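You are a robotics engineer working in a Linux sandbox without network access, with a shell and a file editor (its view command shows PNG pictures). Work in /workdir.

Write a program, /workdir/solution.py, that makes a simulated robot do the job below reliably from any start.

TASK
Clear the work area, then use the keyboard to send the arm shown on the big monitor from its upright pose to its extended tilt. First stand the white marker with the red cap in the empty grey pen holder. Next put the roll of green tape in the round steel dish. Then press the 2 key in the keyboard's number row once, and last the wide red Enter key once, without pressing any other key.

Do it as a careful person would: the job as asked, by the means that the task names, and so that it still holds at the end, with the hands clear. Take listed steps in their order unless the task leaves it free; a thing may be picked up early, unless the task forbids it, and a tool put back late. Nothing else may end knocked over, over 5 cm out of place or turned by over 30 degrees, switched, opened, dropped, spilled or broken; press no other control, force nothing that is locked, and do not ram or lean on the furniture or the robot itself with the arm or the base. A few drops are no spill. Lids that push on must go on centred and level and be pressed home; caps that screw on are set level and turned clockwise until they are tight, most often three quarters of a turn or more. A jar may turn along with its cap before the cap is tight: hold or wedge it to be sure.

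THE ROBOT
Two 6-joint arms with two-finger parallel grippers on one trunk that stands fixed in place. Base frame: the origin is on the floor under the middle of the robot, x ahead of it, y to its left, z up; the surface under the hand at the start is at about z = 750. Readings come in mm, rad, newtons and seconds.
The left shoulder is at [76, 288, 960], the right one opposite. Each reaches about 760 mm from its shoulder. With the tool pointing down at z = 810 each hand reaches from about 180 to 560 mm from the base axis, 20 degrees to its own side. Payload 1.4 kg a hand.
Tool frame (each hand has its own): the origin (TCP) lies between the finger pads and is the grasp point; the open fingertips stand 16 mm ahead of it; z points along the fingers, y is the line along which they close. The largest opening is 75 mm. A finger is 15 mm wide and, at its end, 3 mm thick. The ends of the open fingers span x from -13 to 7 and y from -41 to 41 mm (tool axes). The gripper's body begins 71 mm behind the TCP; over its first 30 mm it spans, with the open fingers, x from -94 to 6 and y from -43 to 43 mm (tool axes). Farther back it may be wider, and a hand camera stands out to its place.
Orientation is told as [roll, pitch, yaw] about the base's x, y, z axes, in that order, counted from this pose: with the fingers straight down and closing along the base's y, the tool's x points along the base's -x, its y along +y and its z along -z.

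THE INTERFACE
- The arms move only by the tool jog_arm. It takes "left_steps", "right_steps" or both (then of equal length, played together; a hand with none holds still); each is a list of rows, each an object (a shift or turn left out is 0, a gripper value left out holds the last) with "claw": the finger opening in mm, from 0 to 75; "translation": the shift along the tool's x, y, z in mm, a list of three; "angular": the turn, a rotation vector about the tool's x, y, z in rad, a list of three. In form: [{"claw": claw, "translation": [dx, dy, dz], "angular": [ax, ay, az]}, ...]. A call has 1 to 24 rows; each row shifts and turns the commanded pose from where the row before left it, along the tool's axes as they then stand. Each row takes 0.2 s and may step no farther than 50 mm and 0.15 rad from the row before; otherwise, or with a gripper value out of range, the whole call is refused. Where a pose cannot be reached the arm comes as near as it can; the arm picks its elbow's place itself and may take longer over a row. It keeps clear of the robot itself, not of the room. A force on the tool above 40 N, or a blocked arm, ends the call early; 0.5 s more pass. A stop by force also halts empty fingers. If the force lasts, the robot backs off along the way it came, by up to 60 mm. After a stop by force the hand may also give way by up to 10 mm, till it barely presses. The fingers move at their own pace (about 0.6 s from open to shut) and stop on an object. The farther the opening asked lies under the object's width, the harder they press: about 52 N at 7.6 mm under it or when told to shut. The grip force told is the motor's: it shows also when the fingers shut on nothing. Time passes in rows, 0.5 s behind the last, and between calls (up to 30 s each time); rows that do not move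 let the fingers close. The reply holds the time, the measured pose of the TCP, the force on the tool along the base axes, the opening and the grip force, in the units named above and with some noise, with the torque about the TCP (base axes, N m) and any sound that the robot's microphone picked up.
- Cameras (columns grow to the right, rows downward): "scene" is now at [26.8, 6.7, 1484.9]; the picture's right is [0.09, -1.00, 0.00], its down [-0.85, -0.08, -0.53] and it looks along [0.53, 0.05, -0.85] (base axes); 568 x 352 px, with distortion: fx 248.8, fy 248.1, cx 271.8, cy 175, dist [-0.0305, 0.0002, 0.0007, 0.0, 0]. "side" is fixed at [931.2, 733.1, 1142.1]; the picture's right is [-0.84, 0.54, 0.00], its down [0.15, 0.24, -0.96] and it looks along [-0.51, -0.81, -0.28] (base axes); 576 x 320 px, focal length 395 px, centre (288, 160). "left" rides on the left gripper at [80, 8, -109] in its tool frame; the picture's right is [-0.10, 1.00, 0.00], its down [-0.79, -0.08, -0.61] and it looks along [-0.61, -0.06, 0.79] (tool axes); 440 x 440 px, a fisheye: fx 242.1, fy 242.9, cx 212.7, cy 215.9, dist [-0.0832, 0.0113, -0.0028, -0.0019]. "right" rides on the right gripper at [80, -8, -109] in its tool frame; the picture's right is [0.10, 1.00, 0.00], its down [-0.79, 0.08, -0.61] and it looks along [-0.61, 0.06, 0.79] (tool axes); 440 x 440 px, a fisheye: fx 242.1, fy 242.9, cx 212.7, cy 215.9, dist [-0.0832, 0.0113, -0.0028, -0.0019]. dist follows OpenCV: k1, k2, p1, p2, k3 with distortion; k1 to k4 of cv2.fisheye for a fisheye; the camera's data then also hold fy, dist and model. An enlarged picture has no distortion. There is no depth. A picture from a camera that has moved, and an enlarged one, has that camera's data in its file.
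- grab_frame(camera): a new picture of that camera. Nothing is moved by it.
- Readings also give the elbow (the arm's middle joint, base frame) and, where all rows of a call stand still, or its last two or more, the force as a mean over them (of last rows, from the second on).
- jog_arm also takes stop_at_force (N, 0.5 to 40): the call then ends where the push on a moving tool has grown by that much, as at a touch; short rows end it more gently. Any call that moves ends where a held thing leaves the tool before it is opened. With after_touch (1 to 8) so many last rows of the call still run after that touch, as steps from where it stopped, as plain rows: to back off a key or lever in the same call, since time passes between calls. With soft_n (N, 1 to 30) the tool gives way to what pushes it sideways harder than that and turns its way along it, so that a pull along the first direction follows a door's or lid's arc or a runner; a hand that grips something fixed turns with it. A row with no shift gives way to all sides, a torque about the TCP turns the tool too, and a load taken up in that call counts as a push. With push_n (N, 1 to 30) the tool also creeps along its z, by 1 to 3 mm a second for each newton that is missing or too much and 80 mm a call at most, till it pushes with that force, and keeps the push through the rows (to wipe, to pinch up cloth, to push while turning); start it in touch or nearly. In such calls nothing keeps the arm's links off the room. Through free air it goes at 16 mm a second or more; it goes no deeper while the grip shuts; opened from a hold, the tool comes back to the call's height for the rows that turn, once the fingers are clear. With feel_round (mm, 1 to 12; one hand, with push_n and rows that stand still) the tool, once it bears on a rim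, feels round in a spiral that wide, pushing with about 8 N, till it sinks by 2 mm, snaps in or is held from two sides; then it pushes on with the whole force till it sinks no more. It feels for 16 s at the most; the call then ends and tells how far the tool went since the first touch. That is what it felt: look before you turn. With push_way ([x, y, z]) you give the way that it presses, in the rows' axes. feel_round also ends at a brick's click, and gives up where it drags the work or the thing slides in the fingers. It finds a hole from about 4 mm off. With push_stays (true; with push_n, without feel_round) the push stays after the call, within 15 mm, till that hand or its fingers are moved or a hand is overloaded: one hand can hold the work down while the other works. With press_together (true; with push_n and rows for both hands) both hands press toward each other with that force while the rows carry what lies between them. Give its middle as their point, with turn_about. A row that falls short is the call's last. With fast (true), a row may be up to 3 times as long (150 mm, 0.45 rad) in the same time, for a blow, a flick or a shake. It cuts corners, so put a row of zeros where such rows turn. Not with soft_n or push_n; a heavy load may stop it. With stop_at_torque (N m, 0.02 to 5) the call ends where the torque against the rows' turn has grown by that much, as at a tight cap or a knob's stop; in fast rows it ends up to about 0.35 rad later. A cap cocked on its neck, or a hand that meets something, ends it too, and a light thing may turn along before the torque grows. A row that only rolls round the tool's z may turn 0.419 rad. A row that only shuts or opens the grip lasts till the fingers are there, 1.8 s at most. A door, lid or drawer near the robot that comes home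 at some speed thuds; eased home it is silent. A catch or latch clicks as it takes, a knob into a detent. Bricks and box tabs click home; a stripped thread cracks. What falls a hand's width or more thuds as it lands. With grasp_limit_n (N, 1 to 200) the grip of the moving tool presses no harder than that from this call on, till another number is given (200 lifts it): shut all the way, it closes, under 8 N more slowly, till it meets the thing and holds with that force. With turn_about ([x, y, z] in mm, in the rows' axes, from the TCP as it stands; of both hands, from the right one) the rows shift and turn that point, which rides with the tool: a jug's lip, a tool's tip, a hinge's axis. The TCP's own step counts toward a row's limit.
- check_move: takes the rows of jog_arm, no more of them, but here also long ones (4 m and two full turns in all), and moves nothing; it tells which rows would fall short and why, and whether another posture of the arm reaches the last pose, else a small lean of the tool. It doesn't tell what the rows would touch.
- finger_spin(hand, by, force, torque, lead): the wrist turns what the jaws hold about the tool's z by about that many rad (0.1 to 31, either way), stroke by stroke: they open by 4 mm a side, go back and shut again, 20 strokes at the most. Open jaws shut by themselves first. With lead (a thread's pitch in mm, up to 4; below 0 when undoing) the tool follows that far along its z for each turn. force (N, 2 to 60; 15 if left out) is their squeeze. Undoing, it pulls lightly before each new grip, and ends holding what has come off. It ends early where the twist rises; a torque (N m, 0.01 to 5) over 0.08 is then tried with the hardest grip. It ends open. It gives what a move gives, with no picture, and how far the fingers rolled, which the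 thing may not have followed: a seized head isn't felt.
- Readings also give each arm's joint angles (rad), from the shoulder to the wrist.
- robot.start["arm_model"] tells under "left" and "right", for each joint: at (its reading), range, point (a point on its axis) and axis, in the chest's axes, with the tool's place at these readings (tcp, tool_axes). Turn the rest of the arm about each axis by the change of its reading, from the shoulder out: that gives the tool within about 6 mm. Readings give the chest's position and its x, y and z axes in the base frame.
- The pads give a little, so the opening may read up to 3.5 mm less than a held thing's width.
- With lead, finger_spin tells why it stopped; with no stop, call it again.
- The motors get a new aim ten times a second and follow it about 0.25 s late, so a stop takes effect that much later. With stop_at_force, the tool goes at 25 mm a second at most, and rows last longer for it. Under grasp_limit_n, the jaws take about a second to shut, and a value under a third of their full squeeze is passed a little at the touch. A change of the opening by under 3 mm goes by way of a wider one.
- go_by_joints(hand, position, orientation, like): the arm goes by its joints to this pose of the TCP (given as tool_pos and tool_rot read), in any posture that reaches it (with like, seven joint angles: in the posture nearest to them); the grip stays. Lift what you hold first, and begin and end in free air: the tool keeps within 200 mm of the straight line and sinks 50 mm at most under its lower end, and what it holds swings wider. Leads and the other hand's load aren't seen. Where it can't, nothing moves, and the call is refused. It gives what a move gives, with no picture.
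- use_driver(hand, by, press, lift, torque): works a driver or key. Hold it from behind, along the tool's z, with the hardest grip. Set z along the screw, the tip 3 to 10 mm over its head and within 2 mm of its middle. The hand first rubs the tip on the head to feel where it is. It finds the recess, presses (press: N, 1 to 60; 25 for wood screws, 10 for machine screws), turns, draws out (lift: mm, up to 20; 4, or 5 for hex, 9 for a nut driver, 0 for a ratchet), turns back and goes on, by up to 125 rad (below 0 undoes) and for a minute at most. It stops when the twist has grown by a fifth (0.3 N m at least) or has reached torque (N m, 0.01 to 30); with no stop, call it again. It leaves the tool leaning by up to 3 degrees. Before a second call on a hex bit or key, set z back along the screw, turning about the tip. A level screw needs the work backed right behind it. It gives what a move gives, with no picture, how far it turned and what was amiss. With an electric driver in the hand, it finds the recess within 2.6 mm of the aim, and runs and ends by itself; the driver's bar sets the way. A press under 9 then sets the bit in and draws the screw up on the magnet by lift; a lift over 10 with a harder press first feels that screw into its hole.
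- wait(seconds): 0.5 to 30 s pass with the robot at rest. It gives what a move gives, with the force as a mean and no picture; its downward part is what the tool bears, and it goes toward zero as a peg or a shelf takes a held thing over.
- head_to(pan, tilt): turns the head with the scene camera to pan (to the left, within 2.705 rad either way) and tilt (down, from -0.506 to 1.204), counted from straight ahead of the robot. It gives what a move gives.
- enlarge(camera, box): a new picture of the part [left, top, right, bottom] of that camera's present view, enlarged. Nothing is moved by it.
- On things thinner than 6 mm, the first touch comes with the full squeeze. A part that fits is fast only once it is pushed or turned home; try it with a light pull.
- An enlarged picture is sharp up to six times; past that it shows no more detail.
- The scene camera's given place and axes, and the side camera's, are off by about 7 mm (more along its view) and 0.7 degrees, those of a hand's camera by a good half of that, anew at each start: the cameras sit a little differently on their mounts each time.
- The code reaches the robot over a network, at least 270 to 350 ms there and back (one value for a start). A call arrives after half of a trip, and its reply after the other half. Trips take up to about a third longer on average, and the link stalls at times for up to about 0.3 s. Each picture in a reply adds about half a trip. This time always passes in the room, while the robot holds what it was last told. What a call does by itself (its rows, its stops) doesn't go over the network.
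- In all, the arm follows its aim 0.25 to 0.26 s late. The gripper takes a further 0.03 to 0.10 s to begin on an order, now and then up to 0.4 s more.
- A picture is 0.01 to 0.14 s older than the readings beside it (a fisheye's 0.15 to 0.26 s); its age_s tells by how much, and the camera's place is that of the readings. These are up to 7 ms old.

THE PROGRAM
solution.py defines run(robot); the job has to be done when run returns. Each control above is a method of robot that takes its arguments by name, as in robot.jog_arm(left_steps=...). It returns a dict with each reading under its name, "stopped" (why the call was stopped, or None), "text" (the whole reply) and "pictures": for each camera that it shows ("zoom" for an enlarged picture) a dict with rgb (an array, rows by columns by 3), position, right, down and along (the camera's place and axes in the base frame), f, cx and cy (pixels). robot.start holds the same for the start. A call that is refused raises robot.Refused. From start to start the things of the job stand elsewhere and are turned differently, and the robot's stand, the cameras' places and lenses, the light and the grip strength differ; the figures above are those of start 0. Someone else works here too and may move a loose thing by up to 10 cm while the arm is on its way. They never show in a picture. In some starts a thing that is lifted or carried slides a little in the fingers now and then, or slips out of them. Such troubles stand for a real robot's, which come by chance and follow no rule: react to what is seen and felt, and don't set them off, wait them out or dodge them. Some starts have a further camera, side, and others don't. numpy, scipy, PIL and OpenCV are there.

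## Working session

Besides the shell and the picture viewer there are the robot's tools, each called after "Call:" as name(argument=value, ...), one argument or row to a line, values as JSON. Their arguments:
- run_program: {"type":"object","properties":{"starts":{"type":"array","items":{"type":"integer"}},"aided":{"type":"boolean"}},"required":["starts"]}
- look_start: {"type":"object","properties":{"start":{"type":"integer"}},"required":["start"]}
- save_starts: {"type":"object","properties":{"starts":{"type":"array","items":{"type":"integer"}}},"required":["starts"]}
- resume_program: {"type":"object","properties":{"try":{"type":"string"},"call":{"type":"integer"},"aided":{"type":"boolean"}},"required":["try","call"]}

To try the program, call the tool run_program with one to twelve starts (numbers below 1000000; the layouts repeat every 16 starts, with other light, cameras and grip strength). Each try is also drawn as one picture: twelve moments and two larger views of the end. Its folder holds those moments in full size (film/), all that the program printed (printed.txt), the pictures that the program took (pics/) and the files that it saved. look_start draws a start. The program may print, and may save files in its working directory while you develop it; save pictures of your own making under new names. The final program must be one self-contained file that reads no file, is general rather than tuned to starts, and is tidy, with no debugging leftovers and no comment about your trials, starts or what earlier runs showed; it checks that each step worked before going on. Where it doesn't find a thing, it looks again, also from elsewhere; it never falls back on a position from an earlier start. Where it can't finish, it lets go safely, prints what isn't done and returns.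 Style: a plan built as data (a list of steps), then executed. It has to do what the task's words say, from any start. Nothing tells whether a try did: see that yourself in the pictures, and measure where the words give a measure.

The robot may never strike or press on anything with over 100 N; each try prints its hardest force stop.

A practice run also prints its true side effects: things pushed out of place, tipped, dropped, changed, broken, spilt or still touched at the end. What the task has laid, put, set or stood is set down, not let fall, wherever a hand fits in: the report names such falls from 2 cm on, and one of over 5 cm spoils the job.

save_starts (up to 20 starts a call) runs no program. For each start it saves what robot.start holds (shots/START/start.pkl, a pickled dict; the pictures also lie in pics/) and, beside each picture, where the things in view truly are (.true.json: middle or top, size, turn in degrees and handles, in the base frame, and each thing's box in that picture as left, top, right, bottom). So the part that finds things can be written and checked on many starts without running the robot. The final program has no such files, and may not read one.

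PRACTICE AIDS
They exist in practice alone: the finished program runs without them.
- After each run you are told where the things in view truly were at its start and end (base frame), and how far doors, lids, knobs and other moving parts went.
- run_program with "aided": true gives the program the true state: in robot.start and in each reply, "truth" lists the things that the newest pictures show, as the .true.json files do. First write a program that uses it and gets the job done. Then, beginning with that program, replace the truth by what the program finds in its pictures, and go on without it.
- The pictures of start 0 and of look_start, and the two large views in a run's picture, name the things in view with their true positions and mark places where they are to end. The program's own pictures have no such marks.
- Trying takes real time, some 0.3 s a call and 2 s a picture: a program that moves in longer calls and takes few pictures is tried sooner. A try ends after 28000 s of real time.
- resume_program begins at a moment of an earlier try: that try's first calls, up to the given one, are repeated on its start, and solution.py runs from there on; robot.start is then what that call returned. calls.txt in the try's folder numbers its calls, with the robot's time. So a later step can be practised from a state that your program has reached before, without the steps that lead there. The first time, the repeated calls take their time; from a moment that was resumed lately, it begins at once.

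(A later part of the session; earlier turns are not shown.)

Call:
run_program(
  starts=[1],
  aided=true,
)

```text
start 1: the program ran to its end; ended at 48 s after 49 calls; force stops 0; side effects: none; picture: runs/002_start1/film.png
truly, at the start (base frame, mm): marker pen middle [461.0, -404.0, 759.0], turned -37.0 degrees; pen holder middle [357.0, -206.0, 797.0], turned 172.0 degrees; insulating tape middle [646.0, -47.0, 775.0], turned -90.0 degrees; steel parts dish middle [645.0, 190.0, 771.0], turned -90.0 degrees; two key middle [521.0, 346.0, 786.0], slid to -0.0 (shut 0.0, open 4.0); enter key middle [483.0, 130.0, 783.0], slid to -0.0 (shut 0.0, open 4.0); space key middle [445.0, 263.0, 781.0], slid to -0.0 (shut 0.0, open 4.0); alt key middle [445.0, 334.0, 780.0], slid to -0.0 (shut 0.0, open 4.0); letter c key middle [464.0, 303.0, 781.0], slid to -0.0 (shut 0.0, open 4.0); letter v key middle [464.0, 284.0, 781.0], slid to -0.0 (shut 0.0, open 4.0); letter x key middle [464.0, 322.0, 781.0], slid to -0.0 (shut 0.0, open 4.0); letter b key middle [464.0, 265.0, 781.0], slid to -0.0 (shut 0.0, open 4.0); function key middle [445.0, 358.0, 780.0], slid to -0.0 (shut 0.0, open 4.0); letter z key middle [464.0, 341.0, 781.0], slid to -0.0 (shut 0.0, open 4.0); letter n key middle [464.0, 246.0, 781.0], slid to -0.0 (shut 0.0, open 4.0); letter f key middle [483.0, 294.0, 783.0], slid to -0.0 (shut 0.0, open 4.0)
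truly, at the end (base frame, mm): marker pen middle [461.0, -404.0, 759.0], turned -37.0 degrees; pen holder middle [357.0, -206.0, 797.0], turned 172.0 degrees; insulating tape middle [646.0, -47.0, 775.0], turned -90.0 degrees; steel parts dish middle [645.0, 190.0, 771.0], turned -90.0 degrees; two key middle [521.0, 346.0, 786.0], slid to -0.0 (shut 0.0, open 4.0); enter key middle [483.0, 130.0, 783.0], slid to -0.0 (shut 0.0, open 4.0); letter r key middle [502.0, 299.0, 784.0], slid to -0.0 (shut 0.0, open 4.0); four key middle [521.0, 308.0, 786.0], slid to -0.0 (shut 0.0, open 4.0); five key middle [521.0, 289.0, 786.0], slid to -0.0 (shut 0.0, open 4.0); letter e key middle [502.0, 318.0, 784.0], slid to -0.0 (shut 0.0, open 4.0); letter t key middle [502.0, 280.0, 784.0], slid to -0.0 (shut 0.0, open 4.0); three key middle [521.0, 327.0, 786.0], slid to -0.0 (shut 0.0, open 4.0); letter f key middle [483.0, 294.0, 783.0], slid to -0.0 (shut 0.0, open 4.0); letter d key middle [483.0, 313.0, 783.0], slid to -0.0 (shut 0.0, open 4.0); six key middle [521.0, 270.0, 786.0], slid to -0.0 (shut 0.0, open 4.0); letter w key middle [502.0, 337.0, 784.0], slid to -0.0 (shut 0.0, open 4.0)
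truly, parts that move: two key slides from 0 (shut) to 4 (open) mm: -0 at the start, -0 to -0 on the way, -0 at the end; enter key slides from 0 (shut) to 4 (open) mm: -0 at the start, -0 to -0 on the way, -0 at the end; space key slides from 0 (shut) to 4 (open) mm: -0 at the start, -0 to -0 on the way, -0 at the end; alt key slides from 0 (shut) to 4 (open) mm: -0 at the start, -0 to -0 on the way, -0 at the end; letter c key slides from 0 (shut) to 4 (open) mm: -0 at the start, -0 to -0 on the way, -0 at the end; letter v key slides from 0 (shut) to 4 (open) mm: -0 at the start, -0 to -0 on the way, -0 at the end; letter x key slides from 0 (shut) to 4 (open) mm: -0 at the start, -0 to -0 on the way, -0 at the end; letter b key slides from 0 (shut) to 4 (open) mm: -0 at the start, -0 to -0 on the way, -0 at the end
0, 94.0], 'yaw': 172.0, 'tilt': 0, 'foot_top_z': [750.0, 844.0]}, {'name': 'insulating tape', 'centre': [646.0, -47.0, 775.0], 'size': [62.0, 62.0, 19.0], 'yaw': -90.0, 'tilt': 0, 'foot_top_z': [766.0, 785.0]}, {'name': 'steel parts dish', 'centre': [645.0, 190.0, 771.0], 'size': [150.0, 146.0, 42.0], 'yaw': -90.0, 'tilt': 0, 'foot_top_z': [750.0, 792.0]}, {'name': 'two key', 'centre': [521.0, 346.0, 786.0], 'handles': [[520.0, 346.0, 791.0]], 'moves': 'slides', 'axis': [0.07, 0.0, -1.0], 'now': -0.0, 'shut_open': [0.0, 4.0]}, {'name': 'enter key', 'centre': [483.0, 130.0, 783.0], 'handles': [[482.0, 130.0, 787.0]], 'moves': 'slides', 'axis': [0.07, 0.0, -1.0], 'now': -0.0, 'shut_open': [0.0, 4.0]}, {'name': 'letter r key', 'centre': [502.0, 299.0, 784.0], 'handles': [[501.0, 299.0, 789.0]], 'moves': 'slides', 'axis': [0.07, 0.0, -1.0], 'now': -0.0, 'shut_open': [0.0, 4.0]}, {'name': 'four key', 'centre': [521.0, 308.0, 786.0], 'handles': [[520.0, 308.0, 791.0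]], 'moves': 'slides', 'axis': [0.07, 0.0, -1.0], 'now': -0.0, 'shut_open': [0.0, 4.0]}, {'name': 'five key', 'centre': [521.0, 289.0, 786.0], 'handles': [[520.0, 289.0, 791.0]], 'moves': 'slides', 'axis': [0.07, 0.0, -1.0], 'now': -0.0, 'shut_open': [0.0, 4.0]}, {'name': 'letter e key', 'centre': [502.0, 318.0, 784.0], 'handles': [[501.0, 318.0, 789.0]], 'moves': 'slides', 'axis': [0.07, 0.0, -1.0], 'now': -0.0, 'shut_open': [0.0, 4.0]}, {'name': 'letter t key', 'centre': [502.0, 280.0, 784.0], 'handles': [[501.0, 280.0, 789.0]], 'moves': 'slides', 'axis': [0.07, 0.0, -1.0], 'now': -0.0, 'shut_open': [0.0, 4.0]}, {'name': 'three key', 'centre': [521.0, 327.0, 786.0], 'handles': [[520.0, 327.0, 791.0]], 'moves': 'slides', 'axis': [0.07, 0.0, -1.0], 'now': -0.0, 'shut_open': [0.0, 4.0]}, {'name': 'letter f key', 'centre': [483.0, 294.0, 783.0], 'handles': [[482.0, 294.0, 787.0]], 'moves': 'slides', 'axis': [0.07, 0.0, -1.0], 'now': -0.0, 'shut_open': [0.0, 4.0]}, {'name': 'letter d key', 'centre': [483.0, 313.0, 783.0], 'handles': [[482.0, 313.0, 787.0]], 'moves': 'slides', 'axis': [0.07, 0.0, -1.0], 'now': -0.0, 'shut_open': [0.0, 4.0]}, {'name': 'six key', 'centre': [521.0, 270.0, 786.0], 'handles': [[520.0, 270.0, 791.0]], 'moves': 'slides', 'axis': [0.07, 0.0, -1.0], 'now': -0.0, 'shut_open': [0.0, 4.0]}, {'name': 'letter w key', 'centre': [502.0, 337.0, 784.0], 'handles': [[501.0, 337.0, 789.0]], 'moves': 'slides', 'axis': [0.07, 0.0, -1.0], 'now': -0.0, 'shut_open': [0.0, 4.0]}], 'pictures': {}}
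```

```bash
cd /workdir/runs/002_start1; ls . pics | head -40; cut -c1-330 printed.txt | grep -v -E "^(right_|chest|truth)" | head -120; head -5 calls.txt
```

```text
.:
calls.txt
film
film.png
log.pkl
pics
printed.txt
solution.py

pics:
000_left.json
000_left.png
000_right.json
000_right.png
000_scene.json
000_scene.png
000_side.json
000_side.png
004_scene.json
004_scene.png
005_zoom.json
005_zoom.png
006_zoom.json
006_zoom.png
007_zoom.json
007_zoom.png
008_zoom.json
008_zoom.png
054_left.json
054_left.png
055_zoom.json
055_zoom.png
056_zoom.json
056_zoom.png
/workdir/runs/002_start1
head 1.2 [397.4, 297.4, 885.5] [-0.005, -0.002, -0.011] [-0.6, 0.4, 0.7] None []
clock: 1.2
left_tool_pos: [397.4, 297.4, 885.5]
left_tool_rot: [-0.005, -0.002, -0.011]
left_contact_force: [-0.6, 0.4, 0.7]
left_ft_torque: [0.0, 0.0, -0.01]
left_grip_width: 74.9
left_grasp_force: 0.1
left_joint angles: [0.005, 0.466, 0.0, 1.627, 1.047, 1.566, -0.005]
left_elbow: [198.1, 299.0, 1196.1]
head pan, tilt: [0.002, 0.85]
go 2.9 [200.1, 521.0, 995.9] [0.01, 0.009, 1.002] [2.2, 1.4, 0.0] None []
clock: 2.9
left_tool_pos: [200.1, 521.0, 995.9]
left_tool_rot: [0.01, 0.009, 1.002]
left_contact_force: [2.2, 1.4, 0.0]
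left_ft_torque: [0.08, -0.01, 0.09]
left_grip_width: 74.9
left_grasp_force: 0.1
left_joint angles: [-1.0, 0.138, 0.0, 1.618, 1.396, 1.581, 0.002]
left_elbow: [89.9, 347.0, 1222.0]
head pan, tilt: [0.002, 0.85]
go 4.1 [200.3, 520.8, 996.1] [0.01, 0.009, 1.002] [1.2, 1.7, -1.1] None []
scene None None None None None ['scene']
taken
z_kb None None None None None ['zoom']
3.14 times; it has an f, cx and cy of its own {'position': array([3.7600e+01, 1.0000e-01, 1.4978e+03]), 'right': array([ 0.001, -1.   ,  0.   ]), 'down': array([-7.509e-01, -7.000e-04, -6.604e-01]), 'along': array([ 6.604e-01,  6.000e-04, -7.509e-01]), 'f': 908.6, 'cx': 560.2, 'cy': 111.7, 'age_s': 0.101, 'rgb': (351, 568, 3)}
z_mk None None None None None ['zoom']
3.82 times; it has an f, cx and cy of its own {'position': array([3.7600e+01, 1.0000e-01, 1.4978e+03]), 'right': array([ 0.001, -1.   ,  0.   ]), 'down': array([-7.509e-01, -7.000e-04, -6.604e-01]), 'along': array([ 6.604e-01,  7.000e-04, -7.509e-01]), 'f': 1105.0, 'cx': -95.8, 'cy': -96.0, 'age_s': 0.094, 'rgb': (351, 568, 3)}
z_all None None None None None ['zoom']
{'position': array([3.7600e+01, 1.0000e-01, 1.4978e+03]), 'right': array([ 0.001, -1.   ,  0.   ]), 'down': array([-7.509e-01, -7.000e-04, -6.604e-01]), 'along': array([ 6.604e-01,  7.000e-04, -7.509e-01]), 'f': 273.8, 'cx': 270.9, 'cy': 174.9, 'age_s': 0.097, 'rgb': (351, 568, 3)}
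z_tape None None None None None ['zoom']
go 8.1 [501.9, 296.9, 903.6] [-0.005, -0.018, -0.009] [-0.3, -0.3, 0.3] None []
jog 10.2 [500.0, 298.7, 903.4] [-0.004, -0.009, -0.005] [-4.1, -0.7, -0.4] None []
clock: 10.2
left_tool_pos: [500.0, 298.7, 903.4]
left_tool_rot: [-0.004, -0.009, -0.005]
left_contact_force: [-4.1, -0.7, -0.4]
left_mean force: [-5.35, -0.41, -0.91]
left_ft_torque: [0.01, -0.04, 0.02]
left_grip_width: 0.0
left_grasp_force: 45.5
left_joint angles: [0.002, 0.927, 0.0, 0.782, 1.424, 1.567, -0.003]
left_elbow: [291.1, 300.0, 1118.1]
left joints allow a turn about the tool's z of: [2.094, -2.094]
head pan, tilt: [0.002, 0.85]
jog0 11.2 [500.0, 298.7, 903.4] [-0.004, -0.009, -0.005] [-4.2, 0.2, -0.3] None []
jog0 12.2 [500.0, 298.7, 903.4] [-0.004, -0.009, -0.005] [-4.6, 0.0, -0.7] None []
jog0 13.3 [500.0, 298.8, 903.4] [-0.004, -0.009, -0.005] [-3.5, -0.8, -0.5] None []
jog y+1 14.3 [500.0, 299.2, 903.4] [-0.004, -0.007, -0.003] [-3.4, -0.2, -0.7] None []
jog y+1 15.4 [500.1, 300.5, 903.4] [-0.004, -0.007, -0.003] [-3.4, 0.1, 0.2] None []
jog y+1 16.4 [500.0, 301.5, 903.1] [-0.003, -0.007, -0.002] [-3.0, 0.3, -0.7] None []
jog y+1 17.5 [500.0, 302.5, 903.3] [-0.003, -0.007, -0.002] [-3.4, -0.5, -0.3] None []
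jog y+1 18.5 [500.0, 302.6, 903.3] [-0.003, -0.007, -0.002] [-3.5, -0.7, 0.1] None []
jog y+1 19.5 [499.8, 304.0, 903.1] [-0.003, -0.009, -0.002] [-3.2, 0.2, -0.1] None []
jog y+1 20.6 [500.1, 305.4, 902.6] [-0.003, -0.007, 0.0] [2.4, -0.2, 1.7] None []
jog y+1 21.6 [499.9, 305.6, 902.6] [-0.003, -0.007, 0.0] [-4.0, -1.0, -2.0] None []
jog y-1 22.6 [500.1, 305.4, 902.5] [-0.003, -0.007, 0.0] [-2.0, 0.0, 0.3] None []
jog y-1 23.6 [500.0, 305.4, 902.5] [-0.003, -0.007, 0.0] [-1.7, -1.1, -0.3] None []
jog y-1 24.7 [500.0, 305.0, 902.4] [-0.003, -0.007, -0.002] [-2.6, 0.1, -0.7] None []
jog y-1 25.7 [499.9, 304.3, 902.6] [-0.003, -0.007, -0.003] [-1.8, 0.2, 0.1] None []
jog y-1 26.8 [499.9, 303.8, 902.6] [-0.003, -0.007, -0.003] [-2.3, -0.3, 0.8] None []
jog y-1 27.8 [499.8, 303.1, 902.5] [-0.003, -0.007, -0.005] [-3.9, -0.3, -1.3] None []
jog y-1 28.8 [500.0, 302.9, 902.5] [-0.003, -0.007, -0.005] [0.0, 0.9, 1.0] None []
jog y-1 29.8 [499.9, 302.0, 902.4] [-0.003, -0.005, -0.005] [-4.6, 0.5, -0.7] None []
jog z+2 30.8 [500.9, 301.8, 902.2] [-0.003, -0.011, -0.005] [2.0, 1.7, 1.2] None []
jog z+2 31.8 [500.4, 301.6, 899.2] [-0.003, -0.009, -0.005] [2.8, 1.2, 1.4] None []
jog z+2 32.8 [501.2, 301.7, 899.2] [-0.003, -0.013, -0.005] [6.7, 0.0, 2.4] None []
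jog z+2 33.8 [500.7, 301.9, 895.5] [-0.003, -0.009, -0.005] [5.7, 0.8, 1.7] None []
jog z+2 34.9 [500.0, 301.7, 892.3] [-0.004, -0.005, -0.005] [2.3, 0.6, 1.2] None []
jog z+2 35.9 [500.9, 301.6, 891.6] [-0.004, -0.007, -0.005] [2.5, 0.3, 2.0] None []
jog z+2 36.9 [500.1, 301.5, 888.3] [-0.004, -0.003, -0.005] [2.3, 0.3, 0.4] None []
jog z+2 38.0 [500.4, 301.3, 886.8] [-0.004, -0.005, -0.005] [2.7, 0.7, 1.2] None []
jog z-2 39.0 [499.9, 301.3, 887.1] [-0.004, -0.003, -0.005] [2.5, 0.3, 0.0] None []
jog z-2 40.0 [499.1, 301.7, 887.5] [-0.003, 0.0, -0.005] [-3.6, -0.1, -2.3] None []
jog z-2 41.2 [499.3, 301.8, 889.4] [-0.003, -0.002, -0.005] [-12.1, -0.6, -2.4] None []
jog z-2 42.2 [499.3, 301.4, 890.7] [-0.003, -0.002, -0.005] [-1.0, 0.3, -0.9] None []
jog z-2 43.2 [500.0, 301.2, 894.7] [-0.004, -0.004, -0.005] [-5.0, 0.0, -0.9] None []
jog z-2 44.2 [499.1, 301.3, 895.5] [-0.004, -0.002, -0.005] [-5.3, 0.5, -1.5] None []
jog z-2 45.2 [500.1, 301.4, 898.5] [-0.004, -0.005, -0.005] [-5.8, 0.2, -1.6] None []
jog z-2 46.2 [499.8, 301.3, 900.4] [-0.004, -0.005, -0.005] [-5.9, 0.6, -2.6] None []
left None None None None None ['left']
z_left None None None None None ['zoom']
{'position': array([ 419.3,  310. , 1009.2]), 'right': array([ 0.1033,  0.9946, -0.003 ]), 'down': array([ 0.7831, -0.0795,  0.6167]), 'along': array([ 0.6132, -0.0661, -0.7872]), 'f': 681.5, 'cx': 195.0, 'cy': 305.6, 'age_s': 0.225, 'rgb': (440, 440, 3)}
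z_side None None None None None ['zoom']
{'stopped': None, 'text': 'left hand would fall short: row 1 (row 1: joint 4 at its end (1 is at the shoulder); short by 186.0 mm and 0.0 rad; no clear posture reaches the last pose from here)', 'left hand would fall short': 'row 1 (row 1: joint 4 at its end (1 is at the shoulder); short by 186.0 mm and 0.0 rad; no clear posture
1 1.2 s head_to
2 2.9 s go_by_joints
3 4.1 s go_by_joints
4 4.4 s grab_frame
5 4.9 s enlarge
```

```bash
cd /workdir; cat > mont.py <<'E'
import sys,cv2,numpy as np
def mont(ims,cols,out,scale=1.0):
    ims=[cv2.imread(i) if isinstance(i,str) else i for i in ims]
    ims=[cv2.cvtColor(i,cv2.COLOR_GRAY2BGR) if i.ndim==2 else i for i in ims]
    ims=[cv2.resize(i,None,fx=scale,fy=scale,interpolation=cv2.INTER_AREA if scale<1 else cv2.INTER_CUBIC) for i in ims]
    h=max(i.shape[0] for i in ims);w=max(i.shape[1] for i in ims)
    rows=-(-len(ims)//cols);M=np.zeros((rows*h,cols*w,3),np.uint8)
    for k,i in enumerate(ims): M[k//cols*h:k//cols*h+i.shape[0],k%cols*w:k%cols*w+i.shape[1]]=i
    cv2.imwrite(out,M)
if __name__=='__main__': mont(sys.argv[3:],int(sys.argv[1]),'/workdir/pics/m.png',float(sys.argv[2]))
E
cd runs/002_start1/pics; python3 /workdir/mont.py 3 1.0 004_scene.png 005_zoom.png 006_zoom.png 008_zoom.png 054_left.png 055_zoom.png 056_zoom.png
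```

```text
(no output)
```

View /workdir/pics/m.png

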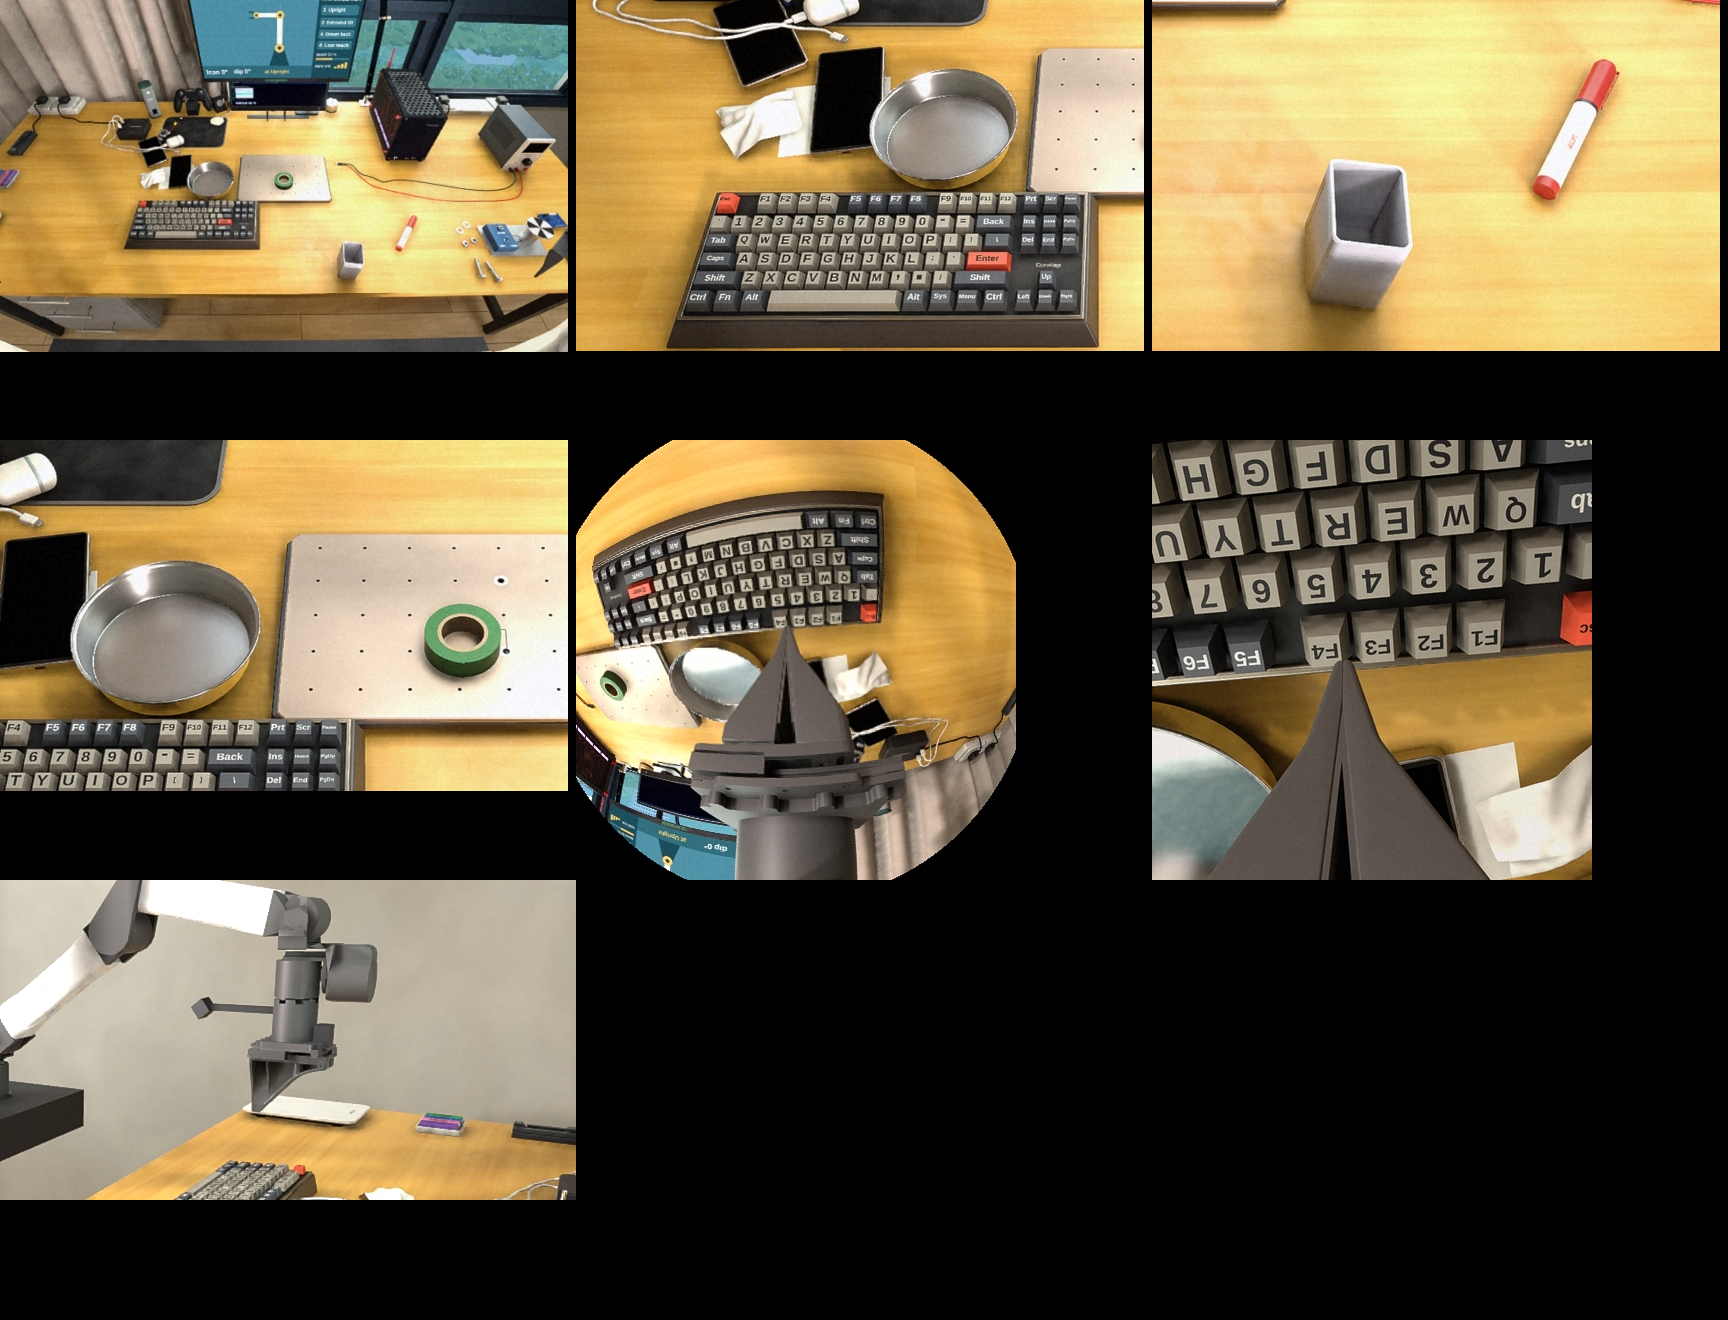

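```bash
cd /workdir; mkdir -p dev; cat > dev/base.py <<'E'
import cv2, numpy as np
from scipy.spatial.transform import Rotation as Rot
np.set_printoptions(precision=2,suppress=True,linewidth=170)
DOWN=np.diag([-1.,1.,-1.])
def unit(v): v=np.asarray(v,float); return v/np.linalg.norm(v,axis=-1,keepdims=True)
def turn(v): return cv2.Rodrigues(np.asarray(v,float))[0]
def rotvec(R): return Rot.from_matrix(R).as_rotvec()
def pose(R=np.eye(3),p=(0,0,0)):
    T=np.eye(4);T[:3,:3]=R;T[:3,3]=p;return T
def inv(T): return pose(T[:3,:3].T,-T[:3,:3].T@T[:3,3])
def apply(T,P): return np.asarray(P,float)@T[:3,:3].T+T[:3,3]
def read_pose(r,h): return pose(Rot.from_euler('xyz',r[h+'_tool_rot']).as_matrix()@DOWN,r[h+'_tool_pos'])
BASE={'left':np.array([60,300,960.]),'right':np.array([60,-300,960.])}
LO=np.array([-2.5,-1.536,0.45,-1.536,-1.536,-2.059]);HI=np.array([2.5,2.059,3.054,1.536,1.536,2.059])
def canon(h,q):
    q=np.array(q,float)[[0,1,3,4,5,6]];q[4]-=np.pi/2
    if h=='left': q[[0,4,5]]*=-1
    return q
OFF=[(0,0,0),(20,0,0),(0,0,264),(-60,0,245),(0,0,74),(0,0,35.3)]
AX=np.array([(0,0,1),(0,1,0),(0,1,0),(0,1,0),(1,0,0),(0,0,1.)])
def fk(h,q,frames=False):
    T=pose(p=BASE[h]);F=[]
    for o,a,x in zip(OFF,AX,q):
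        T=T@pose(turn(a*x),o);F.append(T)
    T=T@pose(p=(44,0,131))
    return (T,F) if frames else T
def ik(h,T):
    R=T[:3,:3];W=apply(T,(-44,0,-166.3))-BASE[h]
    q0=np.arctan2(W[1],W[0]);R0=turn((0,0,q0));z=R0.T@R[:,2]
    q4=-np.arcsin(np.clip(z[1],-1,1));ph=np.arctan2(z[0],z[2])%(2*np.pi)
    r=np.hypot(W[0],W[1])-20-74*np.sin(ph);u=W[2]-74*np.cos(ph)
    a,b=264,np.hypot(60,245);c=(r*r+u*u-a*a-b*b)/(2*a*b)
    if abs(c)>1: return None
    e=np.arccos(c);q1=np.arctan2(r,u)-np.arctan2(b*np.sin(e),a+b*c);q2=e+np.arctan2(60,245)
    M=(R0@turn((0,ph,0))@turn((q4,0,0))).T@R
    return np.array([q0,q1,q2,ph-q1-q2,q4,np.arctan2(M[1,0],M[0,0])])
def okq(q,m=0.05): return q is not None and (q>LO+m).all() and (q<HI-m).all()
class Cam:
    def __init__(s,p):
        s.rgb=p['rgb'];s.T=pose(Rot.from_matrix(np.array([p['right'],p['down'],p['along']]).T).as_matrix(),p['position'])
        s.f=np.array([p['f'],p.get('fy',p['f'])]);s.c=np.array([p['cx'],p['cy']])-0.5;s.model=p.get('model');s.dist=p.get('dist')
    def proj(s,P,T=None):
        X=apply(inv(s.T if T is None else T),P)
        if s.model=='fisheye':
            r=np.hypot(X[...,0],X[...,1])+1e-9;t=np.arctan2(r,X[...,2]);k=s.dist;t2=t*t
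            xy=X[...,:2]*(t*(1+t2*(k[0]+t2*(k[1]+t2*(k[2]+t2*k[3]))))/r)[...,None]
            xy[t>1.3]=9
        else:
            xy=X[...,:2]/np.maximum(X[...,2:],1)
            if s.model=='radial':
                k=s.dist;x,y=xy[...,0],xy[...,1];r2=x*x+y*y;g=1+r2*(k[0]+r2*(k[1]+r2*k[4]))
                xy=np.stack([x*g+2*k[2]*x*y+k[3]*(r2+2*x*x),y*g+k[2]*(r2+2*y*y)+2*k[3]*x*y],-1)
        return xy*s.f+s.c
    def rays(s,uv):
        uv=np.asarray(uv,float);xy=((uv-s.c)/s.f).reshape(-1,1,2)
        if s.model=='fisheye': xy=cv2.fisheye.undistortPoints(xy,np.eye(3),np.array(s.dist,float))
        elif s.model=='radial': xy=cv2.undistortPoints(xy,np.eye(3),np.array(s.dist,float))
        xy=xy.reshape(uv.shape)
        return unit(np.concatenate([xy,np.ones_like(xy[...,:1])],-1))@s.T[:3,:3].T
    def at(s,uv,z):
        d=s.rays(uv);o=s.T[:3,3];return o+d*((z-o[2])/d[...,2:])
    def sample(s,P,T=None,img=None):
        uv=s.proj(P,T).astype(np.float32)
        return cv2.remap(s.rgb if img is None else img,uv[...,0],uv[...,1],cv2.INTER_LINEAR)
class Arm:
    def __init__(s,robot,h):
        s.robot=robot;s.h=h;s.r=robot.start
        T=read_pose(s.r,h);T[2,3]=max(T[2,3],900)
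        s.r=robot.go_by_joints(hand=h,position=T[:3,3].tolist(),orientation=s.r[h+'_tool_rot'],like=s.r[h+'_joint angles']);s.cmd=T
    def follow(s,Ts,claw=None,**kw):
        rows=[]
        for T in Ts:
            D=inv(s.cmd)@T;s.cmd=T
            rows.append({'translation':D[:3,3].tolist(),'angular':rotvec(D[:3,:3]).tolist(),**({} if claw is None else {'claw':claw})})
        for i in range(0,len(rows),24):
            s.r=s.robot.jog_arm(**{s.h+'_steps':rows[i:i+24]},**kw)
            if s.r['stopped']: print('STOP',s.r['stopped']);s.cmd=read_pose(s.r,s.h);break
        return s.r
    def jpath(s,q1):
        q0=ik(s.h,s.cmd);n=2
        while True:
            Ts=[fk(s.h,q0+(q1-q0)*t) for t in np.linspace(0,1,n+1)]
            D=[inv(a)@b for a,b in zip(Ts,Ts[1:])]
            if all(np.linalg.norm(d[:3,3])<40 and np.linalg.norm(rotvec(d[:3,:3]))<0.14 for d in D): return Ts[1:]
            n+=1
    def goq(s,q,claw=None): return s.follow(s.jpath(q),claw)
    def line(s,T,step=20,claw=None,**kw):
        D=inv(s.cmd)@T;w=rotvec(D[:3,:3]);n=int(max(np.linalg.norm(D[:3,3])/step,np.linalg.norm(w)/0.12))+1
        return s.follow([s.cmd@pose(turn(w*t),D[:3,3]*t) for t in np.linspace(0,1,n+1)[1:]],claw,**kw)
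HAND=np.array([(x,y,z) for x in(-94,6) for y in(-70,70) for z in(-71,-101)]+[(0,41,16),(0,-41,16),(95,0,-109),(-130,0,-170)],float)
E
cat > solution.py <<'E'
import sys,pickle; sys.path.insert(0,'/workdir/dev')
from base import *
def run(robot):
    log=[];rng=np.random.default_rng(1)
    arms={h:Arm(robot,h) for h in BASE}
    park={h:ik(h,pose(turn((0,0,s))@DOWN,(200,520*s,1000))) for h,s in(('left',1),('right',-1))}
    for h,a in arms.items():
        T=a.cmd.copy();T[2,3]=max(T[2,3],980);a.line(T);a.goq(park[h],0)
    tr={t['name']:t for t in robot.start['truth']}
    robot.head_to(pan=0,tilt=0.9);r=robot.grab_frame(camera='scene');tr.update({t['name']:t for t in r['truth']})
    two,ent=[np.array(tr[n]['handles'][0]) for n in('two key','enter key')]
    c=Cam(r['pictures']['scene']);uv=c.proj((two+ent)/2)
    log.append(('head',None,robot.enlarge(camera='scene',box=[uv[0]-95,uv[1]-65,uv[0]+95,uv[1]+65])['pictures']['zoom']))
    K=np.array([two+(ent-two)*t for t in np.linspace(0,1,7)])
    for h,a in arms.items():
        n=0
        for it in range(400000):
            p=(two+ent)/2+rng.uniform([-200,-300,70],[120,200,180])
            T=pose(turn((0,0,rng.uniform(-2,2)))@turn((rng.uniform(-.8,.8),rng.uniform(-1.1,.9),0))@DOWN,p)
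            X=apply(inv(T),K)-(80,0,-109);d=np.linalg.norm(X,axis=1)
            if ((unit(X)@(-.61,0,.79)>0.62)&(X[:,0]/X[:,2]>-0.9)&(d<300)&((apply(T,(80,0,-109))[2]-788)/d>0.55)).sum()<5: continue
            q=ik(h,T)
            if not okq(q,0.15): continue
            path=a.jpath(q);P=np.concatenate([apply(t,HAND) for t in path])
            if P[:,2].min()<(825 if h=='left' else 870) or ((P[:,0]<190)&(P[:,2]<930)).any(): continue
            r=a.goq(q);r=robot.wait(seconds=0.5)
            log.append((h,dict(r,cmd=a.cmd),robot.grab_frame(camera=h)['pictures'][h]));n+=1
            if n==14: break
        T=a.cmd.copy();T[2,3]+=40
        if okq(ik(h,T)): a.line(T)
        a.goq(park[h])
    pickle.dump((two,ent,log),open('log.pkl','wb'))
E
python3 - <<'E'
import sys,pickle; sys.path.insert(0,'/workdir/dev')
from base import *
for s in (0,1,10,17):
    d=pickle.load(open(f'shots/{s}/start.pkl','rb'))
    for h in BASE:
        q=canon(h,d[h+'_joint angles']);T=read_pose(d,h);D=inv(T)@fk(h,q);print(D[:3,3],rotvec(D[:3,:3])*1000,(ik(h,T)-q)*1000,(inv(T)@Cam(d['pictures'][h]).T)[:3,3])
q=np.array([.3,.5,1.2,.4,.7,-1.]);print(ik('left',fk('left',q)))
import kin0
print(kin0.fk(d['arm_model']['right'],[.3,.5,0,1.2,.4,.7+np.pi/2,-1],np.array([0,0,960])),fk('right',q))
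E
```

```text
[-0.14  0.08  0.14] [-1.4   1.14  0.01] [-0.28 -1.7   0.98 -1.02  0.45 -0.3 ] [  79.53    7.4  -109.37]
[-0.43  0.4  -0.02] [ 0.21 -1.58 -1.99] [-1.38 -0.1   0.51  1.16 -0.2   0.62] [  79.6    -7.35 -109.06]
[0.13 0.14 0.22] [-0.21  0.38 -1.  ] [-0.38 -0.11 -0.81  0.54  0.21  0.62] [  80.08    8.27 -109.6 ]
[-0.15 -0.21 -0.3 ] [ 0.1   0.63 -1.96] [-0.16 -0.85  2.43 -2.03 -0.46  1.79] [  80.46   -7.37 -109.36]
[-0.07 -0.04 -0.17] [-0.23 -0.63  0.  ] [ 0.27  0.15  0.62 -0.14  0.23  0.27] [  80.35    8.03 -109.46]
[-0.04  0.3   0.25] [-0.18  1.88  0.01] [-1.53  0.71 -2.07  0.68 -1.77 -1.55] [  80.47   -8.27 -109.08]
[0.01 0.4  0.42] [-2.04  2.13 -0.  ] [-0.87 -1.36 -0.6  -0.97  0.3  -0.89] [  80.3     8.32 -109.38]
[-0.26 -0.18 -0.05] [0.08 0.6  1.02] [ 1.34 -0.78  0.97 -0.7   0.32  0.32] [  80.44   -8.64 -109.23]
[ 0.3  0.5  1.2  0.4  0.7 -1. ]
(array([ 614.369, -270.279, 1109.498]), array([[-0.517, -0.241,  0.821],
       [-0.834,  0.358, -0.42 ],
       [-0.193, -0.902, -0.386]])) [[  -0.517   -0.241    0.821  614.322]
 [  -0.834    0.358   -0.42  -270.312]
 [  -0.193   -0.902   -0.386 1109.563]
 [   0.       0.       0.       1.   ]]
```

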